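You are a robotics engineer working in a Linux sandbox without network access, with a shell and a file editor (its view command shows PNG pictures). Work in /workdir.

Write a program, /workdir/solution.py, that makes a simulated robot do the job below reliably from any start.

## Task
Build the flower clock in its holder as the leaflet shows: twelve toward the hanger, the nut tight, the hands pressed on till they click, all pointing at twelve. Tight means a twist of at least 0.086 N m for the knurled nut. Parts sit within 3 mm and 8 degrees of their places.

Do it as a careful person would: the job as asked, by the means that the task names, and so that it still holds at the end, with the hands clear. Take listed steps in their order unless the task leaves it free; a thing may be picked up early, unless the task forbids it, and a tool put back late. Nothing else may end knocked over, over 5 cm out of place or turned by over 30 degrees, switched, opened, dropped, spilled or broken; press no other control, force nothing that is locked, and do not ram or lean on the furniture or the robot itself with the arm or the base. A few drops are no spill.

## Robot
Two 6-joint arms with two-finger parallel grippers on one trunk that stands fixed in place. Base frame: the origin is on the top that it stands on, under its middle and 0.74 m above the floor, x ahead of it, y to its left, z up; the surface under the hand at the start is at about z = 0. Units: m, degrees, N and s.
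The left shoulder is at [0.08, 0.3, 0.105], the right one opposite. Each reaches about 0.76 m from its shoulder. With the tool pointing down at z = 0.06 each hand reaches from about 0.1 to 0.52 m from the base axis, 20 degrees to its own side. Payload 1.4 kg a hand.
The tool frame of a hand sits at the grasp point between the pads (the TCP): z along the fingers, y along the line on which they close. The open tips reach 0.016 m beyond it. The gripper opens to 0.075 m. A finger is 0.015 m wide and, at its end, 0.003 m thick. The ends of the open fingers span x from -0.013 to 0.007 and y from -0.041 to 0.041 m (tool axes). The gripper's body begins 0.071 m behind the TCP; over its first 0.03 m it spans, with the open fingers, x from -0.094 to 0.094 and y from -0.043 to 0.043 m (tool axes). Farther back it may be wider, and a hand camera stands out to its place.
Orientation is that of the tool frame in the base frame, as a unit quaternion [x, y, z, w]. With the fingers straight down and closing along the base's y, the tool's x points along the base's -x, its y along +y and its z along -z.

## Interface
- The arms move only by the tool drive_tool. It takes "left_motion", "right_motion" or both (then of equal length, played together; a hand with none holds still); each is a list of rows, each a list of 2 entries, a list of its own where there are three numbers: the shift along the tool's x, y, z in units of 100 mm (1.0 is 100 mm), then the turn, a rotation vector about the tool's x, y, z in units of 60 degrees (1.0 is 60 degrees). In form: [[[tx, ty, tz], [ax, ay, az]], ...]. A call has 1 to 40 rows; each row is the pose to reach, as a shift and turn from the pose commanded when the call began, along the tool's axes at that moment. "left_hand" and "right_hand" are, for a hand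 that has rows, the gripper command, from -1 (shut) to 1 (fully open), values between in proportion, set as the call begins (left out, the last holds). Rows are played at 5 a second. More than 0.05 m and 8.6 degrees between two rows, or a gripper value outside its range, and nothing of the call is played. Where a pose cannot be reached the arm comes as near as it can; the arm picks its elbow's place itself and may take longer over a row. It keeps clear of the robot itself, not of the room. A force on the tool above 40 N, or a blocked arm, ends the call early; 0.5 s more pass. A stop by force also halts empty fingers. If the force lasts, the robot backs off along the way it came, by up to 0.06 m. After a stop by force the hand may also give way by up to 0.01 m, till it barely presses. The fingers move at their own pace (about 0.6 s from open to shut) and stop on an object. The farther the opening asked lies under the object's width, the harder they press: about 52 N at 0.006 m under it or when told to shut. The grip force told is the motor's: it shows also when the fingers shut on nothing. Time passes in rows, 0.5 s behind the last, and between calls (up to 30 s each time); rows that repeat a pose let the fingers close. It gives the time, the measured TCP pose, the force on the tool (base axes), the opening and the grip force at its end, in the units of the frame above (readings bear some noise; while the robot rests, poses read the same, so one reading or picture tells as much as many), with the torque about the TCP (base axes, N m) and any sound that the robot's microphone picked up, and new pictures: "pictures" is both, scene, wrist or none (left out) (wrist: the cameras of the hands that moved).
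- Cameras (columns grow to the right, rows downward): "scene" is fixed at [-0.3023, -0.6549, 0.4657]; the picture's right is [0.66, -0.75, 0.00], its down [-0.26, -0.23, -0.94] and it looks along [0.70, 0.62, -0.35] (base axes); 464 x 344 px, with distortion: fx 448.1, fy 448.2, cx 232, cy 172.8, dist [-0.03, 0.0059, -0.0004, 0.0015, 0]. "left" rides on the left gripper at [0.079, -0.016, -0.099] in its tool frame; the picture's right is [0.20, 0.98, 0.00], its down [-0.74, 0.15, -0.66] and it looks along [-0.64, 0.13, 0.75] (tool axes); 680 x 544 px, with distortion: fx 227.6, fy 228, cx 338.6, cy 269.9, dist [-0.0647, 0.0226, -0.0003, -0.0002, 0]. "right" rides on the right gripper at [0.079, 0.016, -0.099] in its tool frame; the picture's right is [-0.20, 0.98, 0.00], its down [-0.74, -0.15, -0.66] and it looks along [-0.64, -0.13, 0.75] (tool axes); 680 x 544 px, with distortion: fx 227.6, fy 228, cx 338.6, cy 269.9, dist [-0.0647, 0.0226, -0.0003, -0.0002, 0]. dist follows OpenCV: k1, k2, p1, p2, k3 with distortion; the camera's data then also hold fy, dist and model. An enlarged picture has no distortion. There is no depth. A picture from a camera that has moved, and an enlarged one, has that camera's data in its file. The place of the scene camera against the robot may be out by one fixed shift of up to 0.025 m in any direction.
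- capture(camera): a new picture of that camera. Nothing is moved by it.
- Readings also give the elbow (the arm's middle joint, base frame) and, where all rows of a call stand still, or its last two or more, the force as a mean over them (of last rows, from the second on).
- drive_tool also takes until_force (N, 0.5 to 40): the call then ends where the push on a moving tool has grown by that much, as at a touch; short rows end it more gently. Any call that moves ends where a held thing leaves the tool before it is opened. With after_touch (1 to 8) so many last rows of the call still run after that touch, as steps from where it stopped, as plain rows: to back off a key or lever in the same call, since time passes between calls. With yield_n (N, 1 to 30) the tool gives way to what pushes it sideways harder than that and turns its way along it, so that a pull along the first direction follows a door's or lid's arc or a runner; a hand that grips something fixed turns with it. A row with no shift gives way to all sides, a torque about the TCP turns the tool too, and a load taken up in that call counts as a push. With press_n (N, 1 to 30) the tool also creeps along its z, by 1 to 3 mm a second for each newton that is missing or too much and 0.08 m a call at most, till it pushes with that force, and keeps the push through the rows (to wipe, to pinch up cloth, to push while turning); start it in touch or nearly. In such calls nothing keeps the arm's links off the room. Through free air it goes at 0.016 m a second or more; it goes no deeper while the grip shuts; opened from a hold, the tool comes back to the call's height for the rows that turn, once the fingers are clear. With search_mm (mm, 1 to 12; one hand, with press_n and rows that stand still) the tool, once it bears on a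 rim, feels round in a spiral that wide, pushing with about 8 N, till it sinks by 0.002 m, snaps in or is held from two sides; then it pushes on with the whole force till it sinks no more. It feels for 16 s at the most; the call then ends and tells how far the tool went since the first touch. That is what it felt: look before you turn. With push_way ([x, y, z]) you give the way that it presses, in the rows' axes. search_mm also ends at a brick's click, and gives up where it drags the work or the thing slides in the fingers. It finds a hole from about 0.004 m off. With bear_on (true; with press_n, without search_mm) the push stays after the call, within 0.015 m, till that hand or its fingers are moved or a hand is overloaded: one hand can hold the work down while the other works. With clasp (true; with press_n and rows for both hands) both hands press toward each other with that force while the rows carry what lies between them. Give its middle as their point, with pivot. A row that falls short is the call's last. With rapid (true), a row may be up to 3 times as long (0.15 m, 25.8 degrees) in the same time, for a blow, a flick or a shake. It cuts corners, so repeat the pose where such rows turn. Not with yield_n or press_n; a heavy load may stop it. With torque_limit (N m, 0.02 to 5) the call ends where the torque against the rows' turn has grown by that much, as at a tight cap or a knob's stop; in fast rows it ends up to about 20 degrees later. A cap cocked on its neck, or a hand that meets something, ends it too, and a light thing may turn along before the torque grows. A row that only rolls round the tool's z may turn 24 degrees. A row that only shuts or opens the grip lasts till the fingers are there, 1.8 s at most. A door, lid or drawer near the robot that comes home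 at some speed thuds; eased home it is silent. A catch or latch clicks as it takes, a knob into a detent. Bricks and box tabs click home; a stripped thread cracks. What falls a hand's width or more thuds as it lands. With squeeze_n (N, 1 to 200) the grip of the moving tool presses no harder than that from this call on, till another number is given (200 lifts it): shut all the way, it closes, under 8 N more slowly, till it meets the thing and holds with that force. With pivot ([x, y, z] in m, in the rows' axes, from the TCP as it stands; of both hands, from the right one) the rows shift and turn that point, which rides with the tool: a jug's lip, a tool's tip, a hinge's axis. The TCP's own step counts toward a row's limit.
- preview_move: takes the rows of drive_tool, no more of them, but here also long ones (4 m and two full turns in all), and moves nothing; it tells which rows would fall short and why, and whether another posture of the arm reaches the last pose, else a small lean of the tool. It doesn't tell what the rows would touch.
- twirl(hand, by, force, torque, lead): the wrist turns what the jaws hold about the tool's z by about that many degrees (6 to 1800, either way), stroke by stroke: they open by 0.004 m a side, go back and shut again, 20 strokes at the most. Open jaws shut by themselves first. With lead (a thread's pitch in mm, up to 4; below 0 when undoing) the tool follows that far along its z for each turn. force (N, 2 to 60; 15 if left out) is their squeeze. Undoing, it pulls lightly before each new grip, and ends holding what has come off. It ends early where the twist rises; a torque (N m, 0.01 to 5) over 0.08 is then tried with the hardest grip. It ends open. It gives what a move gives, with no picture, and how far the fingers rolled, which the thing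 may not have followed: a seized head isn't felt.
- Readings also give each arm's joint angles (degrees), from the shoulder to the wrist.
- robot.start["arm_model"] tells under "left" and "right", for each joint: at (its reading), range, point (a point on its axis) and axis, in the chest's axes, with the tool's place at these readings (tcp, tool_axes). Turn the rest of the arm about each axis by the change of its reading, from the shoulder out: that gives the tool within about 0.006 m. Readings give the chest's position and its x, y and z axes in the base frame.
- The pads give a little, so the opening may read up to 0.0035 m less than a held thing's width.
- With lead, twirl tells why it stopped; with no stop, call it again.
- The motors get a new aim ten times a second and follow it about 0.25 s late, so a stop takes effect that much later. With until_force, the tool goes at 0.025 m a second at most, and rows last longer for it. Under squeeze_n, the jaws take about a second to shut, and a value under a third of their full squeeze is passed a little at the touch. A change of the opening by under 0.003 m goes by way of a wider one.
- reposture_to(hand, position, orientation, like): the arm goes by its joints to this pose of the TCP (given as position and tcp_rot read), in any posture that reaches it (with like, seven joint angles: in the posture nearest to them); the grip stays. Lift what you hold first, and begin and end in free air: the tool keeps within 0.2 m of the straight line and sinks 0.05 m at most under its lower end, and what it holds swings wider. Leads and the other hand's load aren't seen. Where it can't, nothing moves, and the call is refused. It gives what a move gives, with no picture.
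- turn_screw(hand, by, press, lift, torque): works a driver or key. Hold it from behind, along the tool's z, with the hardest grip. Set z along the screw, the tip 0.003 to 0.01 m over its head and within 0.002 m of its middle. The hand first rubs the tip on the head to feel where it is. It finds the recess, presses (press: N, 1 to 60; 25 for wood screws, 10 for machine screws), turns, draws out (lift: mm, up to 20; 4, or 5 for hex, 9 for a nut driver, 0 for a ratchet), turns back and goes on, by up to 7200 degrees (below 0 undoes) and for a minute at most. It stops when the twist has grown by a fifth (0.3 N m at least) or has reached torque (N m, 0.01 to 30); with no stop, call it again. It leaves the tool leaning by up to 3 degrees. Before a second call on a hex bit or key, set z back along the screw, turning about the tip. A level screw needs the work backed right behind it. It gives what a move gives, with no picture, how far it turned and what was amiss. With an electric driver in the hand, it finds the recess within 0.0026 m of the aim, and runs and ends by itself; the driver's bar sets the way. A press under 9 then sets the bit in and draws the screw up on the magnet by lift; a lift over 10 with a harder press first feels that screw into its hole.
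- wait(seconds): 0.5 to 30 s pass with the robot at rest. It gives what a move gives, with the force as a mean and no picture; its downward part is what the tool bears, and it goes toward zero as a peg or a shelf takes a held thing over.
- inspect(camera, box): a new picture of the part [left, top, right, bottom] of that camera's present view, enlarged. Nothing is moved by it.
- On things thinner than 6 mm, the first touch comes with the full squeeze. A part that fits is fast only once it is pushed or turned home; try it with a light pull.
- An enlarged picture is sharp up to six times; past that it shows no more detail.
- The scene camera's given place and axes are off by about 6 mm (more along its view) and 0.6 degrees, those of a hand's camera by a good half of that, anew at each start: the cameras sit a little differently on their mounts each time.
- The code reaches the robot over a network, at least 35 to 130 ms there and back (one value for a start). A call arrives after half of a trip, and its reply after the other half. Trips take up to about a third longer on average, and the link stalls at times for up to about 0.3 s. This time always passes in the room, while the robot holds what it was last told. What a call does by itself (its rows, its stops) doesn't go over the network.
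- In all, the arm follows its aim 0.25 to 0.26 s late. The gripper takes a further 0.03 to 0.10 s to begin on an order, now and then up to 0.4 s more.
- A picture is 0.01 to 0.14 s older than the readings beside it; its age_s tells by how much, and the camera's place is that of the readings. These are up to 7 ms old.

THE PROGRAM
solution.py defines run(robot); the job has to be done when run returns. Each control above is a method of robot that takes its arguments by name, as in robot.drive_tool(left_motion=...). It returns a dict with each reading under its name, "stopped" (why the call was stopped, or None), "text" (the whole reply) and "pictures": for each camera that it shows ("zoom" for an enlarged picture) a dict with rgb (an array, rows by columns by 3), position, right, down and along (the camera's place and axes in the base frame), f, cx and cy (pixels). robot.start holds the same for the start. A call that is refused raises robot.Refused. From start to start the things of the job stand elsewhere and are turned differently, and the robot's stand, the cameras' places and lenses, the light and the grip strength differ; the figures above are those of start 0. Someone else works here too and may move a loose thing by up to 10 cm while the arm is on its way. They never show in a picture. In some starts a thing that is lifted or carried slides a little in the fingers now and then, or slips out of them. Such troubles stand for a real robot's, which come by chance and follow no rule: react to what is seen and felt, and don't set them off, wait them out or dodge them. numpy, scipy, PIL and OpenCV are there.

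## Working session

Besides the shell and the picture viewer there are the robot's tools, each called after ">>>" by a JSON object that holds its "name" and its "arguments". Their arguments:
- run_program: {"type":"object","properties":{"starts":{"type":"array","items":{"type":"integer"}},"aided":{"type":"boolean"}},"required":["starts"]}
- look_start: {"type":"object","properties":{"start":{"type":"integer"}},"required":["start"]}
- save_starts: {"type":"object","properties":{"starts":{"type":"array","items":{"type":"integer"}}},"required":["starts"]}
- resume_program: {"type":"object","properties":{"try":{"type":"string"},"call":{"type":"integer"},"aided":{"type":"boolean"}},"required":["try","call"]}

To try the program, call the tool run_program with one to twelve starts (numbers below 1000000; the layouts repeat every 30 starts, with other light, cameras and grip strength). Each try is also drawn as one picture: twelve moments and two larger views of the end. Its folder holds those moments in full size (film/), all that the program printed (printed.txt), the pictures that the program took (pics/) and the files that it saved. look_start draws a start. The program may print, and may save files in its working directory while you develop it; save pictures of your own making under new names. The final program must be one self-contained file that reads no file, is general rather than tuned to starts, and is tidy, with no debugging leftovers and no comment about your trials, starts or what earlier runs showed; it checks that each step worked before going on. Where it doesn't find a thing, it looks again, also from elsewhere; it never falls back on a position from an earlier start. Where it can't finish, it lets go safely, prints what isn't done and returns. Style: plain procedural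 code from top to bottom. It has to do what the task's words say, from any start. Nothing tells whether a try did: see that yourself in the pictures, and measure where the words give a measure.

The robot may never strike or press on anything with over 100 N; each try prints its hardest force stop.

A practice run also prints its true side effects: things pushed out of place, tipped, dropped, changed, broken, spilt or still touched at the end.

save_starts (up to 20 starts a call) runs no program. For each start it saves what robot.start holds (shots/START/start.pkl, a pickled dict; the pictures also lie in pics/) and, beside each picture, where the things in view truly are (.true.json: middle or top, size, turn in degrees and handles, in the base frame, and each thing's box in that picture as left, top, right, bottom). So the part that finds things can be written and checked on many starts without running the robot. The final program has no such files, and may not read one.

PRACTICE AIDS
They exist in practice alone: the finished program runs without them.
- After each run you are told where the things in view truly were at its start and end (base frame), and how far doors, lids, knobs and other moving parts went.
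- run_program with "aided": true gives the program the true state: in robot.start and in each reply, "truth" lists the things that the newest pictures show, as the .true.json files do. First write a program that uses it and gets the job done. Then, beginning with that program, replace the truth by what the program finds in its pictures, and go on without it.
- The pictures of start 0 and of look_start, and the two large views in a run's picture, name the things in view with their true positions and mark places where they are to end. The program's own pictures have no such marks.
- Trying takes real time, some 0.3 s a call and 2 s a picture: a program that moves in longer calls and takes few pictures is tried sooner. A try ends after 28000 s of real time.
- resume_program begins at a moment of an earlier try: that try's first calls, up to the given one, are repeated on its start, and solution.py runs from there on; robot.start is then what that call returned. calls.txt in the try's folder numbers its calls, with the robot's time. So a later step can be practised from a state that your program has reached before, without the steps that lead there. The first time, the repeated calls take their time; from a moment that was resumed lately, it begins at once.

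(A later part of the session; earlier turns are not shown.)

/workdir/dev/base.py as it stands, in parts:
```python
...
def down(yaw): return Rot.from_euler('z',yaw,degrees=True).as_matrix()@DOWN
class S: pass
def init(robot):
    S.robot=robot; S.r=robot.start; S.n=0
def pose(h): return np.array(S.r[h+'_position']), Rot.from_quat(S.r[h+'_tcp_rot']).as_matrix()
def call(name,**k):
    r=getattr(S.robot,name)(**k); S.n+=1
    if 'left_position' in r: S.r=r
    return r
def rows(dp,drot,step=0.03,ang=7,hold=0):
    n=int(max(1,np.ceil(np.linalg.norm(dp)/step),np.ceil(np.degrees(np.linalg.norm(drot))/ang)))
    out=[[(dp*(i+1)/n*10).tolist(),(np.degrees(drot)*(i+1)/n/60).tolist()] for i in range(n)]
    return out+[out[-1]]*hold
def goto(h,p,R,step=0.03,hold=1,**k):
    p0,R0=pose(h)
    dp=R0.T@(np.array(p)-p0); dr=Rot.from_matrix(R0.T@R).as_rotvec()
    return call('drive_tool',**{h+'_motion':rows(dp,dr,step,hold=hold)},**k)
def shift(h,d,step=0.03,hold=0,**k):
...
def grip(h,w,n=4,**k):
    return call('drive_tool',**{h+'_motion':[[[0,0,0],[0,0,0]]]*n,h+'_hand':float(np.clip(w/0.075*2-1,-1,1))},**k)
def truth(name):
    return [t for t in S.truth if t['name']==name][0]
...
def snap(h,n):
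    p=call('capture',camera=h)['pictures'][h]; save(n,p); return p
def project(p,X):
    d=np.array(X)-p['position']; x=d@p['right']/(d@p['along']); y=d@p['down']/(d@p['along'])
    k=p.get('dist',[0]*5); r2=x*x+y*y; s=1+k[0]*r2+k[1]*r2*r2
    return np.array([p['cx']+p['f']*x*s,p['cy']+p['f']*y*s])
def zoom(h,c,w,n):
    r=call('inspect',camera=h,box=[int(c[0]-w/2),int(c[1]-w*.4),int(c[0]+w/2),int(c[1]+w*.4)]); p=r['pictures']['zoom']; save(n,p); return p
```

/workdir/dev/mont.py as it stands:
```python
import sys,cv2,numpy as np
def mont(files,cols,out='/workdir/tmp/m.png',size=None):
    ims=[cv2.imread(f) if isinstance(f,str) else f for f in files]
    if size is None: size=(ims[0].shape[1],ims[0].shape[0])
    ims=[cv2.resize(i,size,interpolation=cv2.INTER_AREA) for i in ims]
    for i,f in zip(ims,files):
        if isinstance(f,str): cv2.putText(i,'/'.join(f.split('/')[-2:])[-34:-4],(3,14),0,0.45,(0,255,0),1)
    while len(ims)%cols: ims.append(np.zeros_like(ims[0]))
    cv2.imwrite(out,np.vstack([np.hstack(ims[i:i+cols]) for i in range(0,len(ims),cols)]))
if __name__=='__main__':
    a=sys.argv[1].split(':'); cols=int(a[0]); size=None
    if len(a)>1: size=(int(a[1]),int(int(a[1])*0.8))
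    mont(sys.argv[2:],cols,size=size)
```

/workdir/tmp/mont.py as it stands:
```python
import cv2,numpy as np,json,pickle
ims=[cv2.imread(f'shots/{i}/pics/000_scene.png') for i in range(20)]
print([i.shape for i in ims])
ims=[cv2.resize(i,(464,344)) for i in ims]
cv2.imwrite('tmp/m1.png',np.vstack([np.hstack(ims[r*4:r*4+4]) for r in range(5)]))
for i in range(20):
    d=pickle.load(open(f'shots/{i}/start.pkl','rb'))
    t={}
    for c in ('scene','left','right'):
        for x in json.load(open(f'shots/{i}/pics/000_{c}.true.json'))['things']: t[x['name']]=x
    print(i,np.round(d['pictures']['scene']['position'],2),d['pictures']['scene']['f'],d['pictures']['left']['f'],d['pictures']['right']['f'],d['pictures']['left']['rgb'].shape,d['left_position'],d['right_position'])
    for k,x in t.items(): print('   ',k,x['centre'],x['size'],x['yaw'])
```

View /workdir/tmp/m.png

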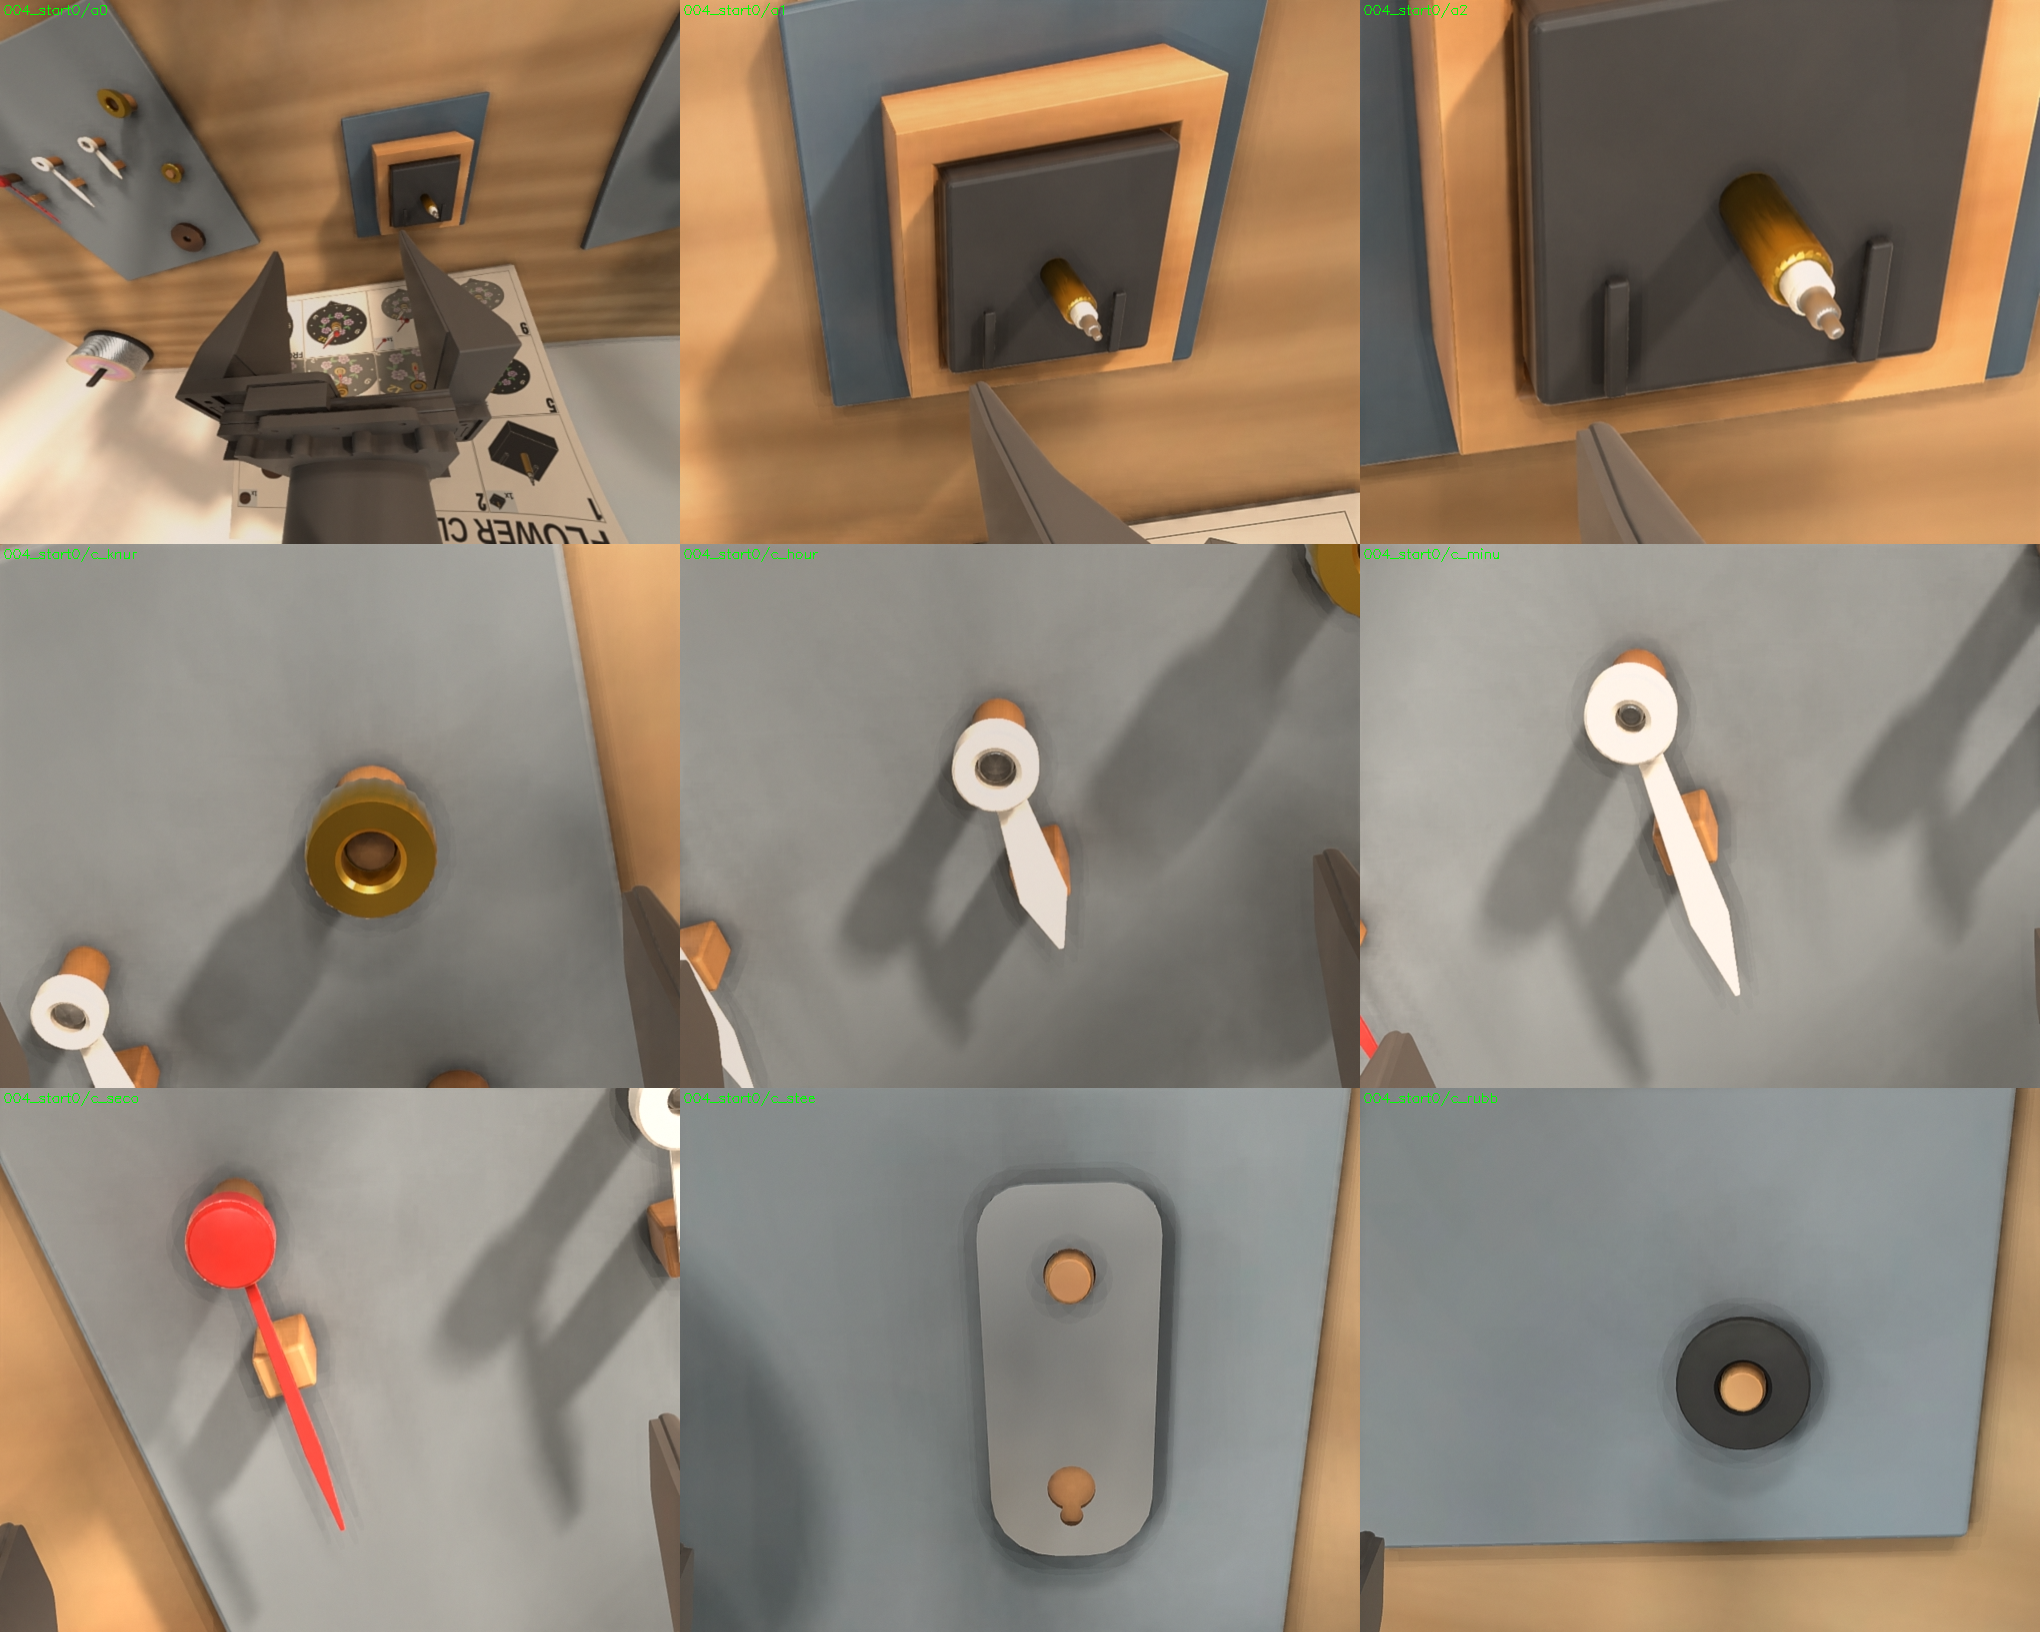

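```bash
cd /workdir; cat > dev/kin0.py <<'E'
import pickle,numpy as np
from scipy.spatial.transform import Rotation as Rot
np.set_printoptions(precision=4,suppress=True,linewidth=200)
def canon(m):
    # express the model at joint readings (0,0,90,0,90,0)
    idx=[0,1,3,4,5,6]
    P=[np.array(m['point'][i]) for i in idx]; A=[np.array(m['axis'][i]) for i in idx]; at=[m['at'][i] for i in idx]
    tcp=np.array(m['tcp']); ax=np.array(m['tool_axes']).T
    tgt=[0,0,90,0,90,0]
    for i in range(6):
        R=Rot.from_rotvec(A[i]/np.linalg.norm(A[i])*np.radians(tgt[i]-at[i])).as_matrix()
        for j in range(i+1,6): P[j]=P[i]+R@(P[j]-P[i]); A[j]=R@A[j]
        tcp=P[i]+R@(tcp-P[i]); ax=R@ax
    return np.array(P),np.array(A),tcp,ax
if __name__=='__main__':
  for s in (0,5):
    d=pickle.load(open(f'shots/{s}/start.pkl','rb'))
    for h in ('left','right'):
        P,A,tcp,ax=canon(d['arm_model'][h]); print(s,h); print(np.hstack([P,A])); print(tcp, ax.ravel())
E
python3 dev/kin0.py; grep -E "spacer|holder" tmp/all.txt | awk '{print $2,$3,$4,$5}' | paste - - ; python3 - <<'E'
import json,numpy as np
names=set()
for s in range(20):
    t={}
    for c in ('scene','left','right'):
        for x in json.load(open(f'/workdir/shots/{s}/pics/000_{c}.true.json'))['things']: t[x['name']]=x
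    names|=set(t)
    for b,ps in (('dial board',['steel hanger','rubber gasket','flowered dial']),('hands board',['brass washer','knurled nut','hour hand','minute hand','second hand'])):
        if s>5: continue
        a=np.radians(t[b]['yaw']+90); R=np.array([[np.cos(a),np.sin(a)],[-np.sin(a),np.cos(a)]])
        print(s,[(p[:6],np.round(R@(np.array(t[p]['centre'][:2])-t[b]['centre'][:2])*1000).astype(int).tolist(),t[p]['yaw']-t[b]['yaw']) for p in ps if p in t])
print(names)
E
```

```text
0 left
[[ 0.06    0.3    -0.0409  0.      0.     -1.    ]
 [ 0.08    0.3     0.      0.0001  1.      0.    ]
 [ 0.08    0.3     0.264   0.0001  1.      0.    ]
 [ 0.325   0.2999  0.324   0.0001  1.      0.    ]
 [ 0.399   0.3     0.3635  0.     -0.      1.    ]
 [ 0.4343  0.3     0.3241 -1.      0.0001  0.    ]]
[0.5653 0.2999 0.28  ] [-0.      0.      1.      0.      1.     -0.0001 -1.     -0.     -0.    ]
0 right
[[ 0.06   -0.3    -0.0409  0.      0.      1.    ]
 [ 0.08   -0.3     0.     -0.      1.      0.    ]
 [ 0.08   -0.2999  0.264  -0.      1.      0.    ]
 [ 0.325  -0.3     0.324  -0.      1.      0.    ]
 [ 0.399  -0.3     0.3635 -0.0001 -0.     -1.    ]
 [ 0.4343 -0.3     0.324   1.     -0.      0.    ]]
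[ 0.5653 -0.3     0.2801] [ 0.     -0.      1.      0.0001  1.     -0.     -1.      0.0001  0.    ]
5 left
[[ 0.06    0.3    -0.0409  0.      0.     -1.    ]
 [ 0.08    0.3     0.     -0.0001  1.      0.    ]
 [ 0.08    0.2999  0.2641 -0.0001  1.     -0.    ]
 [ 0.325   0.3     0.324  -0.0001  1.      0.    ]
 [ 0.399   0.3     0.3636 -0.     -0.0001  1.    ]
 [ 0.4343  0.3     0.3241 -1.     -0.0001 -0.    ]]
[0.5653 0.3    0.2801] [ 0.     -0.0001  1.     -0.      1.      0.0001 -1.      0.      0.    ]
5 right
[[ 0.06   -0.3    -0.0409  0.      0.      1.    ]
 [ 0.08   -0.2999 -0.      0.      1.      0.    ]
 [ 0.08   -0.2999  0.264   0.      1.     -0.    ]
 [ 0.325  -0.2999  0.324   0.      1.     -0.    ]
 [ 0.399  -0.3     0.3635  0.0001 -0.     -1.    ]
 [ 0.4343 -0.3     0.324   1.     -0.      0.    ]]
[ 0.5653 -0.3     0.28  ] [ 0.0001 -0.      1.     -0.      1.0001 -0.     -1.     -0.      0.    ]
spacer [0.381, -0.286, 0.012]	holder [0.355, -0.01, 0.024]
spacer [0.47, -0.253, 0.012]	holder [0.355, -0.01, 0.024]
spacer [0.228, 0.003, 0.004]	holder [0.355, 0.04, 0.024]
spacer [0.462, -0.002, 0.004]	holder [0.355, 0.09, 0.024]
spacer [0.324, -0.146, 0.004]	holder [0.355, -0.01, 0.024]
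spacer [0.171, -0.044, 0.004]	holder [0.355, 0.19, 0.024]
spacer [0.375, -0.145, 0.012]	holder [0.305, 0.04, 0.024]
spacer [0.228, -0.092, 0.004]	holder [0.355, -0.01, 0.024]
spacer [0.304, -0.403, 0.004]	holder [0.305, 0.04, 0.024]
spacer [0.124, -0.038, 0.004]	holder [0.355, 0.19, 0.024]
spacer [0.222, -0.068, 0.004]	holder [0.305, 0.04, 0.024]
spacer [0.157, 0.09, 0.004]	holder [0.355, 0.09, 0.024]
spacer [0.192, -0.085, 0.004]	holder [0.305, -0.01, 0.024]
spacer [0.427, 0.112, 0.004]	holder [0.305, 0.04, 0.024]
spacer [0.272, -0.257, 0.01]	holder [0.355, 0.09, 0.024]
spacer [0.237, -0.308, 0.012]	holder [0.305, -0.06, 0.024]
spacer [0.274, -0.211, 0.012]	holder [0.305, 0.09, 0.024]
spacer [0.343, -0.183, 0.012]	holder [0.355, 0.09, 0.024]
spacer [0.134, -0.142, 0.004]	holder [0.355, 0.09, 0.024]
spacer [0.171, -0.023, 0.004]	holder [0.305, 0.04, 0.024]
0 [('steel ', [-40, 75], 0.0), ('rubber', [71, 74], 0.0), ('flower', [-35, -50], 0.0)]
0 [('brass ', [1, 86], 0.0), ('knurle', [-60, 86], 0.0), ('hour h', [-31, 31], 0.0), ('minute', [-24, -30], 0.0), ('second', [-23, -90], 0.0)]
1 [('steel ', [-42, 75], 0.0), ('rubber', [69, 76], 0.0), ('flower', [-35, -50], 0.0)]
1 [('brass ', [-1, 85], 0.0), ('knurle', [-61, 85], 0.0), ('hour h', [-32, 30], 0.0), ('minute', [-24, -30], 0.0), ('second', [-23, -90], 0.0)]
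2 [('steel ', [-41, 75], 0.0), ('rubber', [70, 75], 0.0), ('flower', [-36, -50], 0.0)]
2 [('brass ', [-1, 85], 0.0), ('knurle', [-60, 85], 0.0), ('hour h', [-31, 31], 0.0), ('minute', [-24, -30], 0.0), ('second', [-22, -90], 0.0)]
3 [('steel ', [-41, 74], 0.0), ('rubber', [70, 74], 0.0), ('flower', [-35, -50], 0.0)]
3 [('brass ', [0, 85], 0.0), ('knurle', [-60, 85], 0.0), ('hour h', [-32, 30], 0.0), ('minute', [-25, -30], 0.0), ('second', [-23, -90], 0.0)]
4 [('steel ', [-40, 75], 0.0), ('rubber', [71, 75], 0.0), ('flower', [-34, -49], 0.0)]
4 [('brass ', [0, 86], 0.0), ('knurle', [-60, 85], 0.0), ('hour h', [-31, 30], 0.0), ('minute', [-25, -30], 0.0), ('second', [-23, -89], 0.0)]
5 [('steel ', [-42, 75], 0.0), ('rubber', [69, 75], 0.0), ('flower', [-35, -51], 0.0)]
5 [('knurle', [-60, 85], 0.0), ('hour h', [-32, 30], 0.0), ('minute', [-25, -30], 0.0), ('second', [-24, -90], 0.0)]
{'clock movement', 'cd spindle', 'second hand', 'flowered dial', 'cork block', 'disc board', 'steel hanger', 'hands board', 'clock holder', 'knurled nut', 'dial spacer', 'hour hand', 'rubber gasket', 'minute hand', 'dial board', 'brass washer', 'clock leaflet'}
```

```bash
cd /workdir; cat > dev/kin.py <<'E'
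import numpy as np, json
from scipy.spatial.transform import Rotation as Rot
np.set_printoptions(precision=4,suppress=True,linewidth=200)
SIDE={'left':1,'right':-1}
LO=np.array([-148,-88,2,-88,2,-118.]); HI=np.array([173,118,175,88,178,118.])
def rx(a): c,s=np.cos(np.radians(a)),np.sin(np.radians(a)); return np.array([[1,0,0],[0,c,-s],[0,s,c]])
def ry(a): c,s=np.cos(np.radians(a)),np.sin(np.radians(a)); return np.array([[c,0,s],[0,1,0],[-s,0,c]])
def rz(a): c,s=np.cos(np.radians(a)),np.sin(np.radians(a)); return np.array([[c,-s,0],[s,c,0],[0,0,1]])
DOWN=ry(180)
def fk(h,q,full=False):
    s=SIDE[h]
    R=rz(-s*q[0]); p=np.array([0.06,0.3*s,0.105])+R@[0.02,0,0]; pts=[p]
    R=R@ry(q[1]); p=p+R@[0,0,0.264]; pts.append(p)
    R=R@ry(q[2]-90); p=p+R@[0.245,0,0.06]; pts.append(p)
    R=R@ry(q[3]); p=p+R@[0.074,0,0]; pts.append(p)
    R=R@rz(s*(q[4]-90))@rx(-s*q[5])@ry(90)
    p=p+R@[0.044,0,0.1663]
    return (p,R,pts) if full else (p,R)
def ik(h,p,R):
    s=SIDE[h]
    w=p-R@[0.044,0,0.1663]-[0.06,0.3*s,0.105]
    az=np.degrees(np.arctan2(w[1],w[0])); r=np.hypot(w[0],w[1])-0.02
    M=rz(-az)@R@ry(-90)      # = ry(pitch) rz(b) rx(c)
    b=np.degrees(np.arcsin(np.clip(M[1,0],-1,1))); pitch=np.degrees(np.arctan2(-M[2,0],M[0,0])); c=np.degrees(np.arctan2(-M[1,2],M[1,1]))
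    u=r-0.074*np.cos(np.radians(pitch)); v=w[2]+0.074*np.sin(np.radians(pitch))
    L1,L2=0.264,np.hypot(0.245,0.06); d=np.hypot(u,v)
    k=(d*d-L1*L1-L2*L2)/(2*L1*L2)
    if abs(k)>1: return None
    e=np.arccos(k); q2=np.degrees(np.arctan2(u,v)-np.arctan2(L2*np.sin(e),L1+L2*np.cos(e)))
    q3=np.degrees(e)+np.degrees(np.arctan2(0.06,0.245))
    return np.array([-s*az,q2,q3,pitch-q2-q3+90,90+s*b,-s*c])
def margin(h,p,R):
    q=ik(h,p,R)
    if q is None: return -99
    return min((q-LO).min(),(HI-q).min(),q[2]-30)
def layout(s):
    t={}
    for c in ('scene','left','right'):
        for x in json.load(open(f'/workdir/shots/{s}/pics/000_{c}.true.json'))['things']: t[x['name']]=x
    return t
if __name__=='__main__':
    print(fk('right',[34.9,26.7,65.7,85.3,89.6,34.4])[0],Rot.from_matrix(fk('right',[34.9,26.7,65.7,85.3,89.6,34.4])[1]).as_quat())
    print(fk('left',[0.54,25.15,77.57,77.96,89.26,0.82]))
    for h in SIDE:
        q=np.array([20,30,70,40,50,33.]); print(ik(h,*fk(h,q)))
    PL={'hang':('dial board',-.058,.075),'gask':('dial board',.07,.075),'wash':('hands board',0,.085),'nut':('hands board',-.06,.085),'hour':('hands board',-.045,.03),'min':('hands board',-.045,-.03),'sec':('hands board',-.045,-.09)}
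    for s in range(20):
        t=layout(s); H=np.array(t['clock holder']['centre']); out=[]
        for n,(b,x,y) in PL.items():
            by=t[b]['yaw']+90; P=np.array(t[b]['centre'])+rz(by)@[x,y,0]; P[2]=0.023
            res=[]
            for h in SIDE:
                best=None
                for tilt in sorted(range(-40,61,5),key=abs):
                    def ok(X,yaw,zs): 
                        R=rz(yaw)@ry(-tilt)@DOWN
                        return all(margin(h,np.array([X[0],X[1],z])-R@[0,0,0.012],R)>3 for z in zs)
                    if n in('gask','wash','nut'):
                        f=any(ok(P,y,(0.023,0.05)) for y in range(-180,180,10)) and any(ok(H,y,(0.07,0.104)) for y in range(-180,180,10))
                    else:
                        rel=[0,180] if n=='hang' else [a+d for a in(0,180) for d in range(-40,41,10)]
                        f=any(ok(P,by+y,(0.023,0.05)) and ok(H,y,(0.07,0.104)) for y in rel)
                    if f: best=tilt; break
                res.append(best)
            out.append(f"{n} {res[0]}/{res[1]}".replace('None','-'))
        print(s,H[:2],' '.join(f'{o:12s}' for o in out))
E
python3 dev/kin.py
```

```text
[ 0.3398 -0.0731  0.1492] [-0.0044  0.9998  0.0143  0.0145]
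(array([0.3975, 0.294 , 0.1088]), array([[-0.9999, -0.005 , -0.012 ],
       [-0.0049,  0.9999, -0.0128],
       [ 0.0121, -0.0127, -0.9998]]))
[20. 30. 70. 40. 50. 33.]
[20. 30. 70. 40. 50. 33.]
0 [ 0.355 -0.01 ] hang 10/-    gask 0/-     wash 35/0    nut 35/0     hour 55/0    min -/0      sec -/0     
1 [ 0.355 -0.01 ] hang 10/-    gask 0/-     wash 35/0    nut -20/0    hour 40/0    min 55/0     sec -/0     
2 [0.355 0.04 ] hang 5/-     gask 0/-     wash 35/-5   nut -15/-5   hour 35/-5   min 45/10    sec 55/10   
3 [0.355 0.09 ] hang 0/-     gask 0/-     wash -15/-15 nut -20/-15  hour 45/20   min -/20     sec -/20    
4 [ 0.355 -0.01 ] hang 10/-    gask 0/-     wash 35/0    nut 35/0     hour 60/0    min -/0      sec -/0     
5 [0.355 0.19 ] hang 0/-     gask 0/-     wash 0/35    nut 0/35     hour 0/35    min -5/35    sec 25/35   
6 [0.305 0.04 ] hang 0/-     gask 0/-     wash -15/0   nut -10/0    hour -30/0   min 55/0     sec -/0     
7 [ 0.355 -0.01 ] hang 10/-    gask 0/-     wash 45/0    nut -35/0    hour 45/0    min 50/0     sec 60/0    
8 [0.305 0.04 ] hang 0/-     gask 0/60    wash 0/0     nut 0/0      hour -5/0    min 30/0     sec 45/0    
9 [0.355 0.19 ] hang 0/-     gask 0/-     wash 0/35    nut 0/35     hour 0/35    min 25/35    sec 35/35   
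10 [0.305 0.04 ] hang 0/-     gask 0/-     wash 30/0    nut -15/0    hour 30/0    min 40/0     sec 50/0    
11 [0.355 0.09 ] hang 0/-     gask 0/-     wash -5/-15  nut 0/-15    hour 20/20   min 35/20    sec 50/20   
12 [ 0.305 -0.01 ] hang 0/-     gask 0/-     wash 35/0    nut 30/0     hour 50/0    min -/0      sec -/0     
13 [0.305 0.04 ] hang 0/-     gask 0/-     wash -5/0    nut 0/0      hour -10/0   min 30/0     sec 45/0    
14 [0.355 0.09 ] hang 0/-     gask 0/-     wash 0/-15   nut 0/-15    hour -10/20  min 40/20    sec 55/20   
15 [ 0.305 -0.06 ] hang 10/-    gask 0/50    wash 50/0    nut 45/0     hour -/0     min -/0      sec -/0     
16 [0.305 0.09 ] hang 0/-     gask 0/-     wash 0/-5    nut 0/-5     hour 0/-10   min -20/15   sec 35/15   
17 [0.355 0.09 ] hang 0/-     gask 0/-     wash -5/-15  nut 0/-15    hour 30/20   min 45/20    sec 60/20   
18 [0.355 0.09 ] hang 0/-     gask 0/-     wash -15/-15 nut 0/-15    hour 25/20   min 35/20    sec 50/20   
19 [0.305 0.04 ] hang 0/-     gask 0/60    wash -15/0   nut -5/0     hour 30/0    min 45/0     sec 55/0    
```

```bash
cd /workdir; cat dev/base.py > solution.py; sed -n '4,/^def layout/p' dev/kin.py | sed '$d' >> solution.py; cat >> solution.py <<'E'
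def rep(h,p,R):
    r=call('reposture_to',hand=h,position=list(map(float,p)),orientation=Rot.from_matrix(R).as_quat().tolist())
    print(np.array(p),ik(h,np.array(p),R),'->',r['t'],r[h+'_position'],r[h+'_joint angles']); return r
def run(robot):
    init(robot)
    try:
        import sys; sys.path.insert(0,'/workdir/dev'); import kin; print('import ok')
    except Exception as e: print('import fails',e)
    rep('right',[0.25,-0.04,0.14],down(0))
    rep('left',[0.25,0.09,0.15],rz(-90)@ry(-55)@DOWN)
    for w in (0.075,0.03,0.012,0):
        r=grip('right',w); print(r['right_width'],r['right_grip_force'])
        p=snap('right',f'r{int(w*1000)}'); 
        P,R=pose('right'); zoom('right',project(p,P),220 if w>0.05 else 113,f'rz{int(w*1000)}')
    p=snap('left','l0'); zoom('left',project(p,P+[0,0,0.02]),200,'lz')
    rep('right',[0.25,-0.04,0.14],down(90))
    r=grip('right',0.012)
    p=snap('left','l1'); zoom('left',project(p,P+[0,0,0.02]),200,'lz1')
E
```

```text
(no output)
```

>>> {"name": "run_program", "arguments": {"starts": [0]}}

```text
start 0: the program ran to its end; ended at 14 s after 20 calls; force stops 0; side effects: none; picture: runs/005_start0/film.png
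truly, at the start (base frame, m): steel hanger middle [0.291, 0.374, 0.021], turned -76.0 degrees; rubber gasket middle [0.399, 0.4, 0.021], turned -76.0 degrees; dial spacer middle [0.381, -0.286, 0.012], turned -74.0 degrees; flowered dial middle [0.326, 0.254, 0.064], turned -76.0 degrees; brass washer middle [0.304, -0.25, 0.021], turned -82.0 degrees; knurled nut middle [0.244, -0.258, 0.024], turned -82.0 degrees; hour hand middle [0.28, -0.309, 0.023], turned -82.0 degrees; minute hand middle [0.295, -0.368, 0.023], turned -82.0 degrees; second hand middle [0.305, -0.427, 0.023], turned -82.0 degrees; dial board middle [0.348, 0.311, 0.034], turned -76.0 degrees; hands board middle [0.315, -0.335, 0.012], turned -82.0 degrees; clock movement middle [0.355, -0.01, 0.067], turned -90.0 degrees; clock leaflet middle [0.604, -0.068, 0.133], turned -87.0 degrees; clock holder middle [0.355, -0.01, 0.024], turned -90.0 degrees; cork block middle [0.615, 0.61, 0.018], turned -102.0 degrees; cd spindle middle [0.625, -0.63, 0.043], turned 90.0 degrees
truly, at the end (base frame, m): steel hanger middle [0.291, 0.374, 0.021], turned -76.0 degrees; dial spacer middle [0.381, -0.286, 0.012], turned -74.0 degrees; flowered dial middle [0.326, 0.254, 0.064], turned -76.0 degrees; brass washer middle [0.304, -0.25, 0.021], turned -82.0 degrees; knurled nut middle [0.244, -0.258, 0.024], turned -82.0 degrees; hour hand middle [0.28, -0.309, 0.023], turned -82.0 degrees; minute hand middle [0.295, -0.368, 0.023], turned -82.0 degrees; second hand middle [0.305, -0.427, 0.023], turned -82.0 degrees; clock movement middle [0.355, -0.01, 0.067], turned -90.0 degrees; clock holder middle [0.355, -0.01, 0.024], turned -90.0 degrees; dial board middle [0.348, 0.311, 0.034], turned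 -76.0 degrees; hands board middle [0.315, -0.335, 0.012], turned -82.0 degrees; clock leaflet middle [0.604, -0.068, 0.133], turned -87.0 degrees
import ok
[ 0.25 -0.04  0.14] [48.0128 17.3282 81.1366 81.5352 90.     48.0128] -> 1.4 [0.2512, -0.0364, 0.1374] [48.3, 18.5, 0.0, 80.2, 81.3, 89.5, 45.5]
[0.25 0.09 0.15] [ 27.5248 -21.9454 127.2239  41.2969  43.4118 -47.7436] -> 2.8 [0.2474, 0.098, 0.1447] [27.3, -21.7, 0.0, 126.7, 43.7, 45.9, -44.9]
0.0753 0.1
0.0302 0.1
0.0123 0.2
0.0 37.9
[ 0.25 -0.04  0.14] [ 57.9946  19.3844  78.3995  82.2162  90.     -32.0054] -> 12.4 [0.2458, -0.0403, 0.1393] [57.9, 18.9, 0.0, 79.1, 81.6, 89.7, -27.5]
```

```bash
cd /workdir; R=runs/005_start0; python3 dev/mont.py 3:560 $R/rz75.png $R/rz30.png $R/rz12.png $R/rz0.png $R/lz.png $R/lz1.png
```

```text
(no output)
```

View /workdir/tmp/m.png

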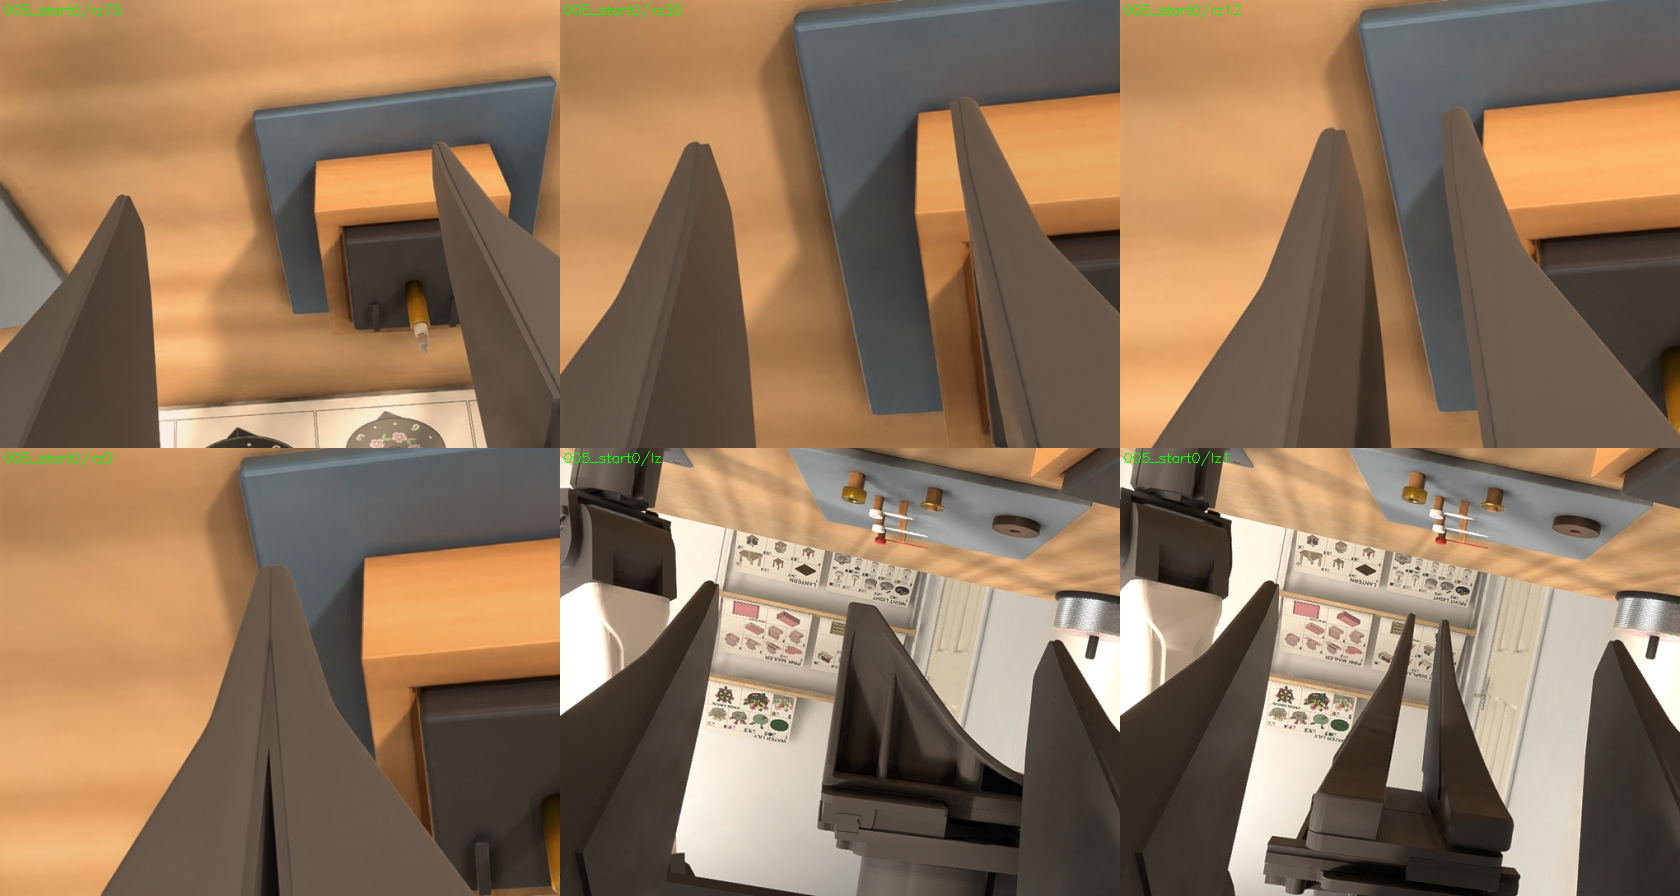

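```bash
cd /workdir; cat > dev/lib.py <<'E'
from base import *
from kin import *
S.qc={}
def qread(h):
    return ik(h,*pose(h))
def rep(h,p,R,quiet=True):
    q=ik(h,np.array(p),R)
    r=call('reposture_to',hand=h,position=list(map(float,p)),orientation=Rot.from_matrix(R).as_quat().tolist(),like=[*q[:2],0,*q[2:]])
    S.qc[h]=q
    if not quiet: print(np.array(p),q,'->',r['t'],r[h+'_position'],r[h+'_joint angles'])
    return r
def play(h,qs,**k):
    p0,R0=fk(h,S.qc[h]); rows=[]
    for q in qs:
        p,R=fk(h,q); rows.append([(R0.T@(p-p0)*10).tolist(),(Rot.from_matrix(R0.T@R).as_rotvec(degrees=True)/60).tolist()])
    r=call('drive_tool',**{h+'_motion':rows},**k); S.qc[h]=np.array(qs[-1]); return r
E
cat > solution.py <<'E'
import sys; sys.path.insert(0,'/workdir/dev')
from lib import *
def run(robot):
    init(robot); h='right'; log=[]
    r=rep(h,[0.27,-0.12,0.11],down(20),False); print(r['text'][-300:])
    q0=S.qc[h].copy()
    for j,st in enumerate([0.08,0.08,0.1,0.3,0.4,0.5]):
        for d in [1]*18+[-1]*30+[1]*12:
            q=S.qc[h].copy(); q[j]+=d*st
            r=play(h,[q]); log.append((j,q,qread(h),r[h+'_ft_force'],r[h+'_moment'],r[h+'_joint angles']))
    pickle.dump(log,open('log.pkl','wb'))
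E
cat > dev/plot.py <<'E'
import cv2,numpy as np
def plot(series,w=520,h=360,title=''):
    im=np.full((h,w,3),255,np.uint8)
    xs=np.concatenate([np.asarray(s[0],float) for s in series]); ys=np.concatenate([np.asarray(s[1],float) for s in series])
    x0,x1,y0,y1=xs.min(),xs.max()+1e-9,ys.min(),ys.max()+1e-9
    cols=[(200,0,0),(0,0,220),(0,150,0),(0,140,200),(160,0,160),(0,0,0)]
    for k,(x,y,*o) in enumerate(series):
        P=np.c_[50+(np.asarray(x)-x0)/(x1-x0)*(w-60),h-25-(np.asarray(y)-y0)/(y1-y0)*(h-45)].astype(np.int32)
        if not o: cv2.polylines(im,[P],False,cols[k%6],1,cv2.LINE_AA)
        for p in P: cv2.circle(im,tuple(map(int,p)),2,cols[k%6],-1)
    for t,p in ((f'{y1:.3g}',(2,25)),(f'{y0:.3g}',(2,h-25)),(f'{x0:.3g}',(45,h-6)),(f'{x1:.3g}',(w-50,h-6)),(title,(60,12))): cv2.putText(im,t,p,0,0.42,(0,0,0),1)
    return im
def grid(ims,cols,out='/workdir/tmp/m.png'):
    while len(ims)%cols: ims.append(np.zeros_like(ims[0]))
    cv2.imwrite(out,np.vstack([np.hstack(ims[i:i+cols]) for i in range(0,len(ims),cols)]))
E
python3 -c "import matplotlib"
```

```text
Traceback (most recent call last):
  File "<string>", line 1, in <module>
    import matplotlib
ModuleNotFoundError: No module named 'matplotlib'
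```

>>> {"name": "run_program", "arguments": {"starts": [0], "aided": true}}

```text
start 0: the program ran to its end; ended at 304 s after 361 calls; force stops 0; side effects: none; picture: runs/006_start0/film.png
truly, at the start (base frame, m): steel hanger middle [0.291, 0.374, 0.021], turned -76.0 degrees; rubber gasket middle [0.399, 0.4, 0.021], turned -76.0 degrees; dial spacer middle [0.381, -0.286, 0.012], turned -74.0 degrees; flowered dial middle [0.326, 0.254, 0.064], turned -76.0 degrees; brass washer middle [0.304, -0.25, 0.021], turned -82.0 degrees; knurled nut middle [0.244, -0.258, 0.024], turned -82.0 degrees; hour hand middle [0.28, -0.309, 0.023], turned -82.0 degrees; minute hand middle [0.295, -0.368, 0.023], turned -82.0 degrees; second hand middle [0.305, -0.427, 0.023], turned -82.0 degrees; dial board middle [0.348, 0.311, 0.034], turned -76.0 degrees; hands board middle [0.315, -0.335, 0.012], turned -82.0 degrees; clock movement middle [0.355, -0.01, 0.067], turned -90.0 degrees; clock leaflet middle [0.604, -0.068, 0.133], turned -87.0 degrees; clock holder middle [0.355, -0.01, 0.024], turned -90.0 degrees; cork block middle [0.615, 0.61, 0.018], turned -102.0 degrees; cd spindle middle [0.625, -0.63, 0.043], turned 90.0 degrees
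truly, at the end (base frame, m): steel hanger middle [0.291, 0.374, 0.021], turned -76.0 degrees; rubber gasket middle [0.399, 0.4, 0.021], turned -76.0 degrees; dial spacer middle [0.381, -0.286, 0.012], turned -74.0 degrees; flowered dial middle [0.326, 0.254, 0.064], turned -76.0 degrees; brass washer middle [0.304, -0.25, 0.021], turned -82.0 degrees; knurled nut middle [0.244, -0.258, 0.024], turned -82.0 degrees; hour hand middle [0.28, -0.309, 0.023], turned -82.0 degrees; minute hand middle [0.295, -0.368, 0.023], turned -82.0 degrees; second hand middle [0.305, -0.427, 0.023], turned -82.0 degrees; dial board middle [0.348, 0.311, 0.034], turned -76.0 degrees; clock movement middle [0.355, -0.01, 0.067], turned -90.0 degrees; clock holder middle [0.355, -0.01, 0.024], turned -90.0 degrees; hands board middle [0.315, -0.335, 0.012], turned -82.0 degrees; clock leaflet middle [0.604, -0.068, 0.133], turned -87.0 degrees; cork block middle [0.615, 0.61, 0.018], turned -102.0 degrees
[ 0.27 -0.12  0.11] [37.812  10.1079 96.9717 72.9204 90.     17.812 ] -> 1.2 [0.2668, -0.1207, 0.1093] [38.1, 11.0, 0.0, 96.4, 74.2, 89.5, 16.4]
t_force: [2.3, 3.3, 1.0]
right_moment: [-0.01, 0.06, 0.03]
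right_width: 0.0753
right_grip_force: 0.0
right_joint angles: [38.1, 11.0, 0.0, 96.4, 74.2, 89.5, 16.4]
right_elbow: [0.1141, -0.256, 0.3636]
chest position: [0.0, -0.0, 0.1049]
chest axes: [[1.0, 0.0, 0.0], [0.0, 1.0, 0.0], [0.0, 0.0, 1.0]]
```

```bash
cd /workdir; cat > tmp/p.py <<'E'
import sys,glob,pickle; sys.path.insert(0,'/workdir/dev')
from plot import *
L=pickle.load(open(sorted(glob.glob('runs/*/log.pkl'))[-1],'rb'))
ims=[]
for j in range(6):
    l=[x for x in L if x[0]==j]; c=np.array([x[1][j] for x in l]); m=np.array([x[2][j] for x in l])
    ims.append(plot([(range(len(l)),c-c[0]),(range(len(l)),m-c[0])],title=f'j{j+1}'))
grid(ims,3)
E
python3 tmp/p.py
```

```text
(no output)
```

View /workdir/tmp/m.png

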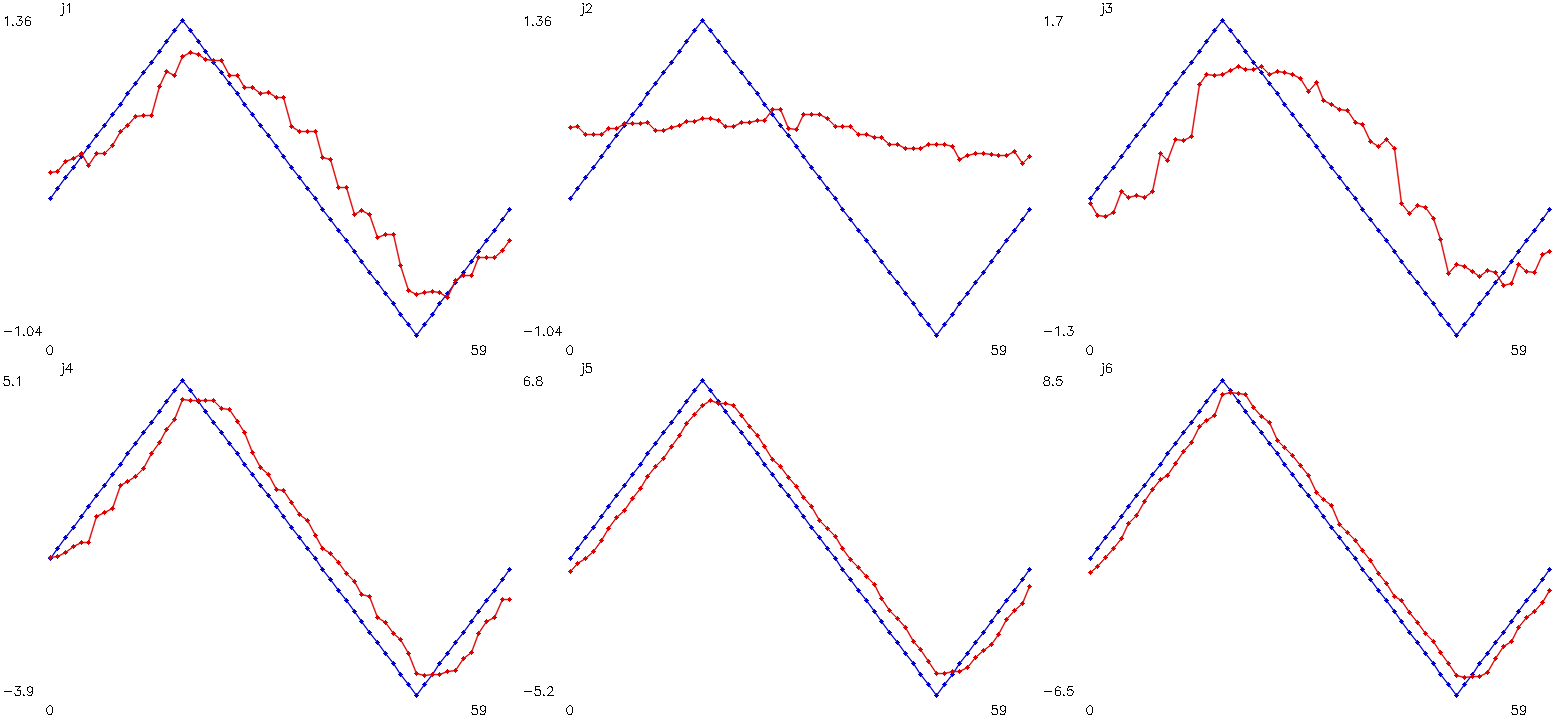

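```bash
cd /workdir; cat > solution.py <<'E'
import sys; sys.path.insert(0,'/workdir/dev')
from lib import *
D=[]
def keep(tag,h,p):
    D.append(dict(tag=tag,h=h,pic=p,r={k:v for k,v in S.r.items() if k not in('pictures','text','truth')},qc=S.qc[h].copy()))
def view(tag,h,P,yaw,tilt,zooms=(),roll=0,wide=True):
    R=rz(yaw)@ry(-tilt)@rx(roll)@DOWN
    if margin(h,np.array(P),R)<1: print('skip',tag,h,P,yaw,tilt); return
    try: rep(h,P,R)
    except S.robot.Refused as e: print('refused',e); return
    call('drive_tool',**{h+'_motion':[[[0,0,0],[0,0,0]]]})
    p=call('capture',camera=h)['pictures'][h]; keep(tag,h,p)
    for X,w in zooms:
        c=project(p,X); c=np.clip(c,[w/2,w*.4],[680-w/2,544-w*.4])
        z=call('inspect',camera=h,box=[int(c[0]-w/2),int(c[1]-w*.4),int(c[0]+w/2),int(c[1]+w*.4)])['pictures']['zoom']; keep(tag+'z',h,z)
def run(robot):
    init(robot); S.truth=robot.start['truth']
    H=np.array(truth('clock holder')['centre']); H[2]=0
    for h in ('right','left'):
        s=SIDE[h]
        view('surv',h,[0.27,0.29*s,0.16],0,0)
        view('surv',h,[0.25,0.14*s,0.16],-50*s,0)
        b=truth('hands board' if h=='right' else 'dial board'); B=np.array(b['centre']); B[2]=0; by=b['yaw']+90
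        for off,yaw,tilt in (((-.04,0.0),0,0),((-.04,0.06),40,0),((-.04,-.06),-40,10),((0,0.07),0,25)):
            X=B+rz(by)@[*off,0]
            view('board',h,X+[0,0,0.08 if h=='right' else 0.12],by+yaw,tilt,[(X+[0,0,0.02],240)])
        az=np.degrees(np.arctan2(H[1]-0.3*s,H[0]-0.06))
        for dz,yaw,tilt in ((.125,0,0),(.125,az,20),(.135,az,45),(.125,az*2,0),(.125,az+90*s,0),(.125,0,35),(.125,0,15)):
            view('hold',h,H+[0,0,dz]-0.012*rz(yaw)[:,0],yaw,tilt,[(H+[0,0,.075],130)])
        view('surv',h,[0.27,0.29*s,0.16],0,0)
        for w in (0.04,0.02,0.008,0):
            grip(h,w); p=call('inspect',camera=h,box=[270,170,410,282])['pictures']['zoom']; keep('fing',h,p)
        grip(h,0.075)
    pickle.dump(dict(D=D,truth=S.truth),open('data.pkl','wb'))
E
```

```text
(no output)
```

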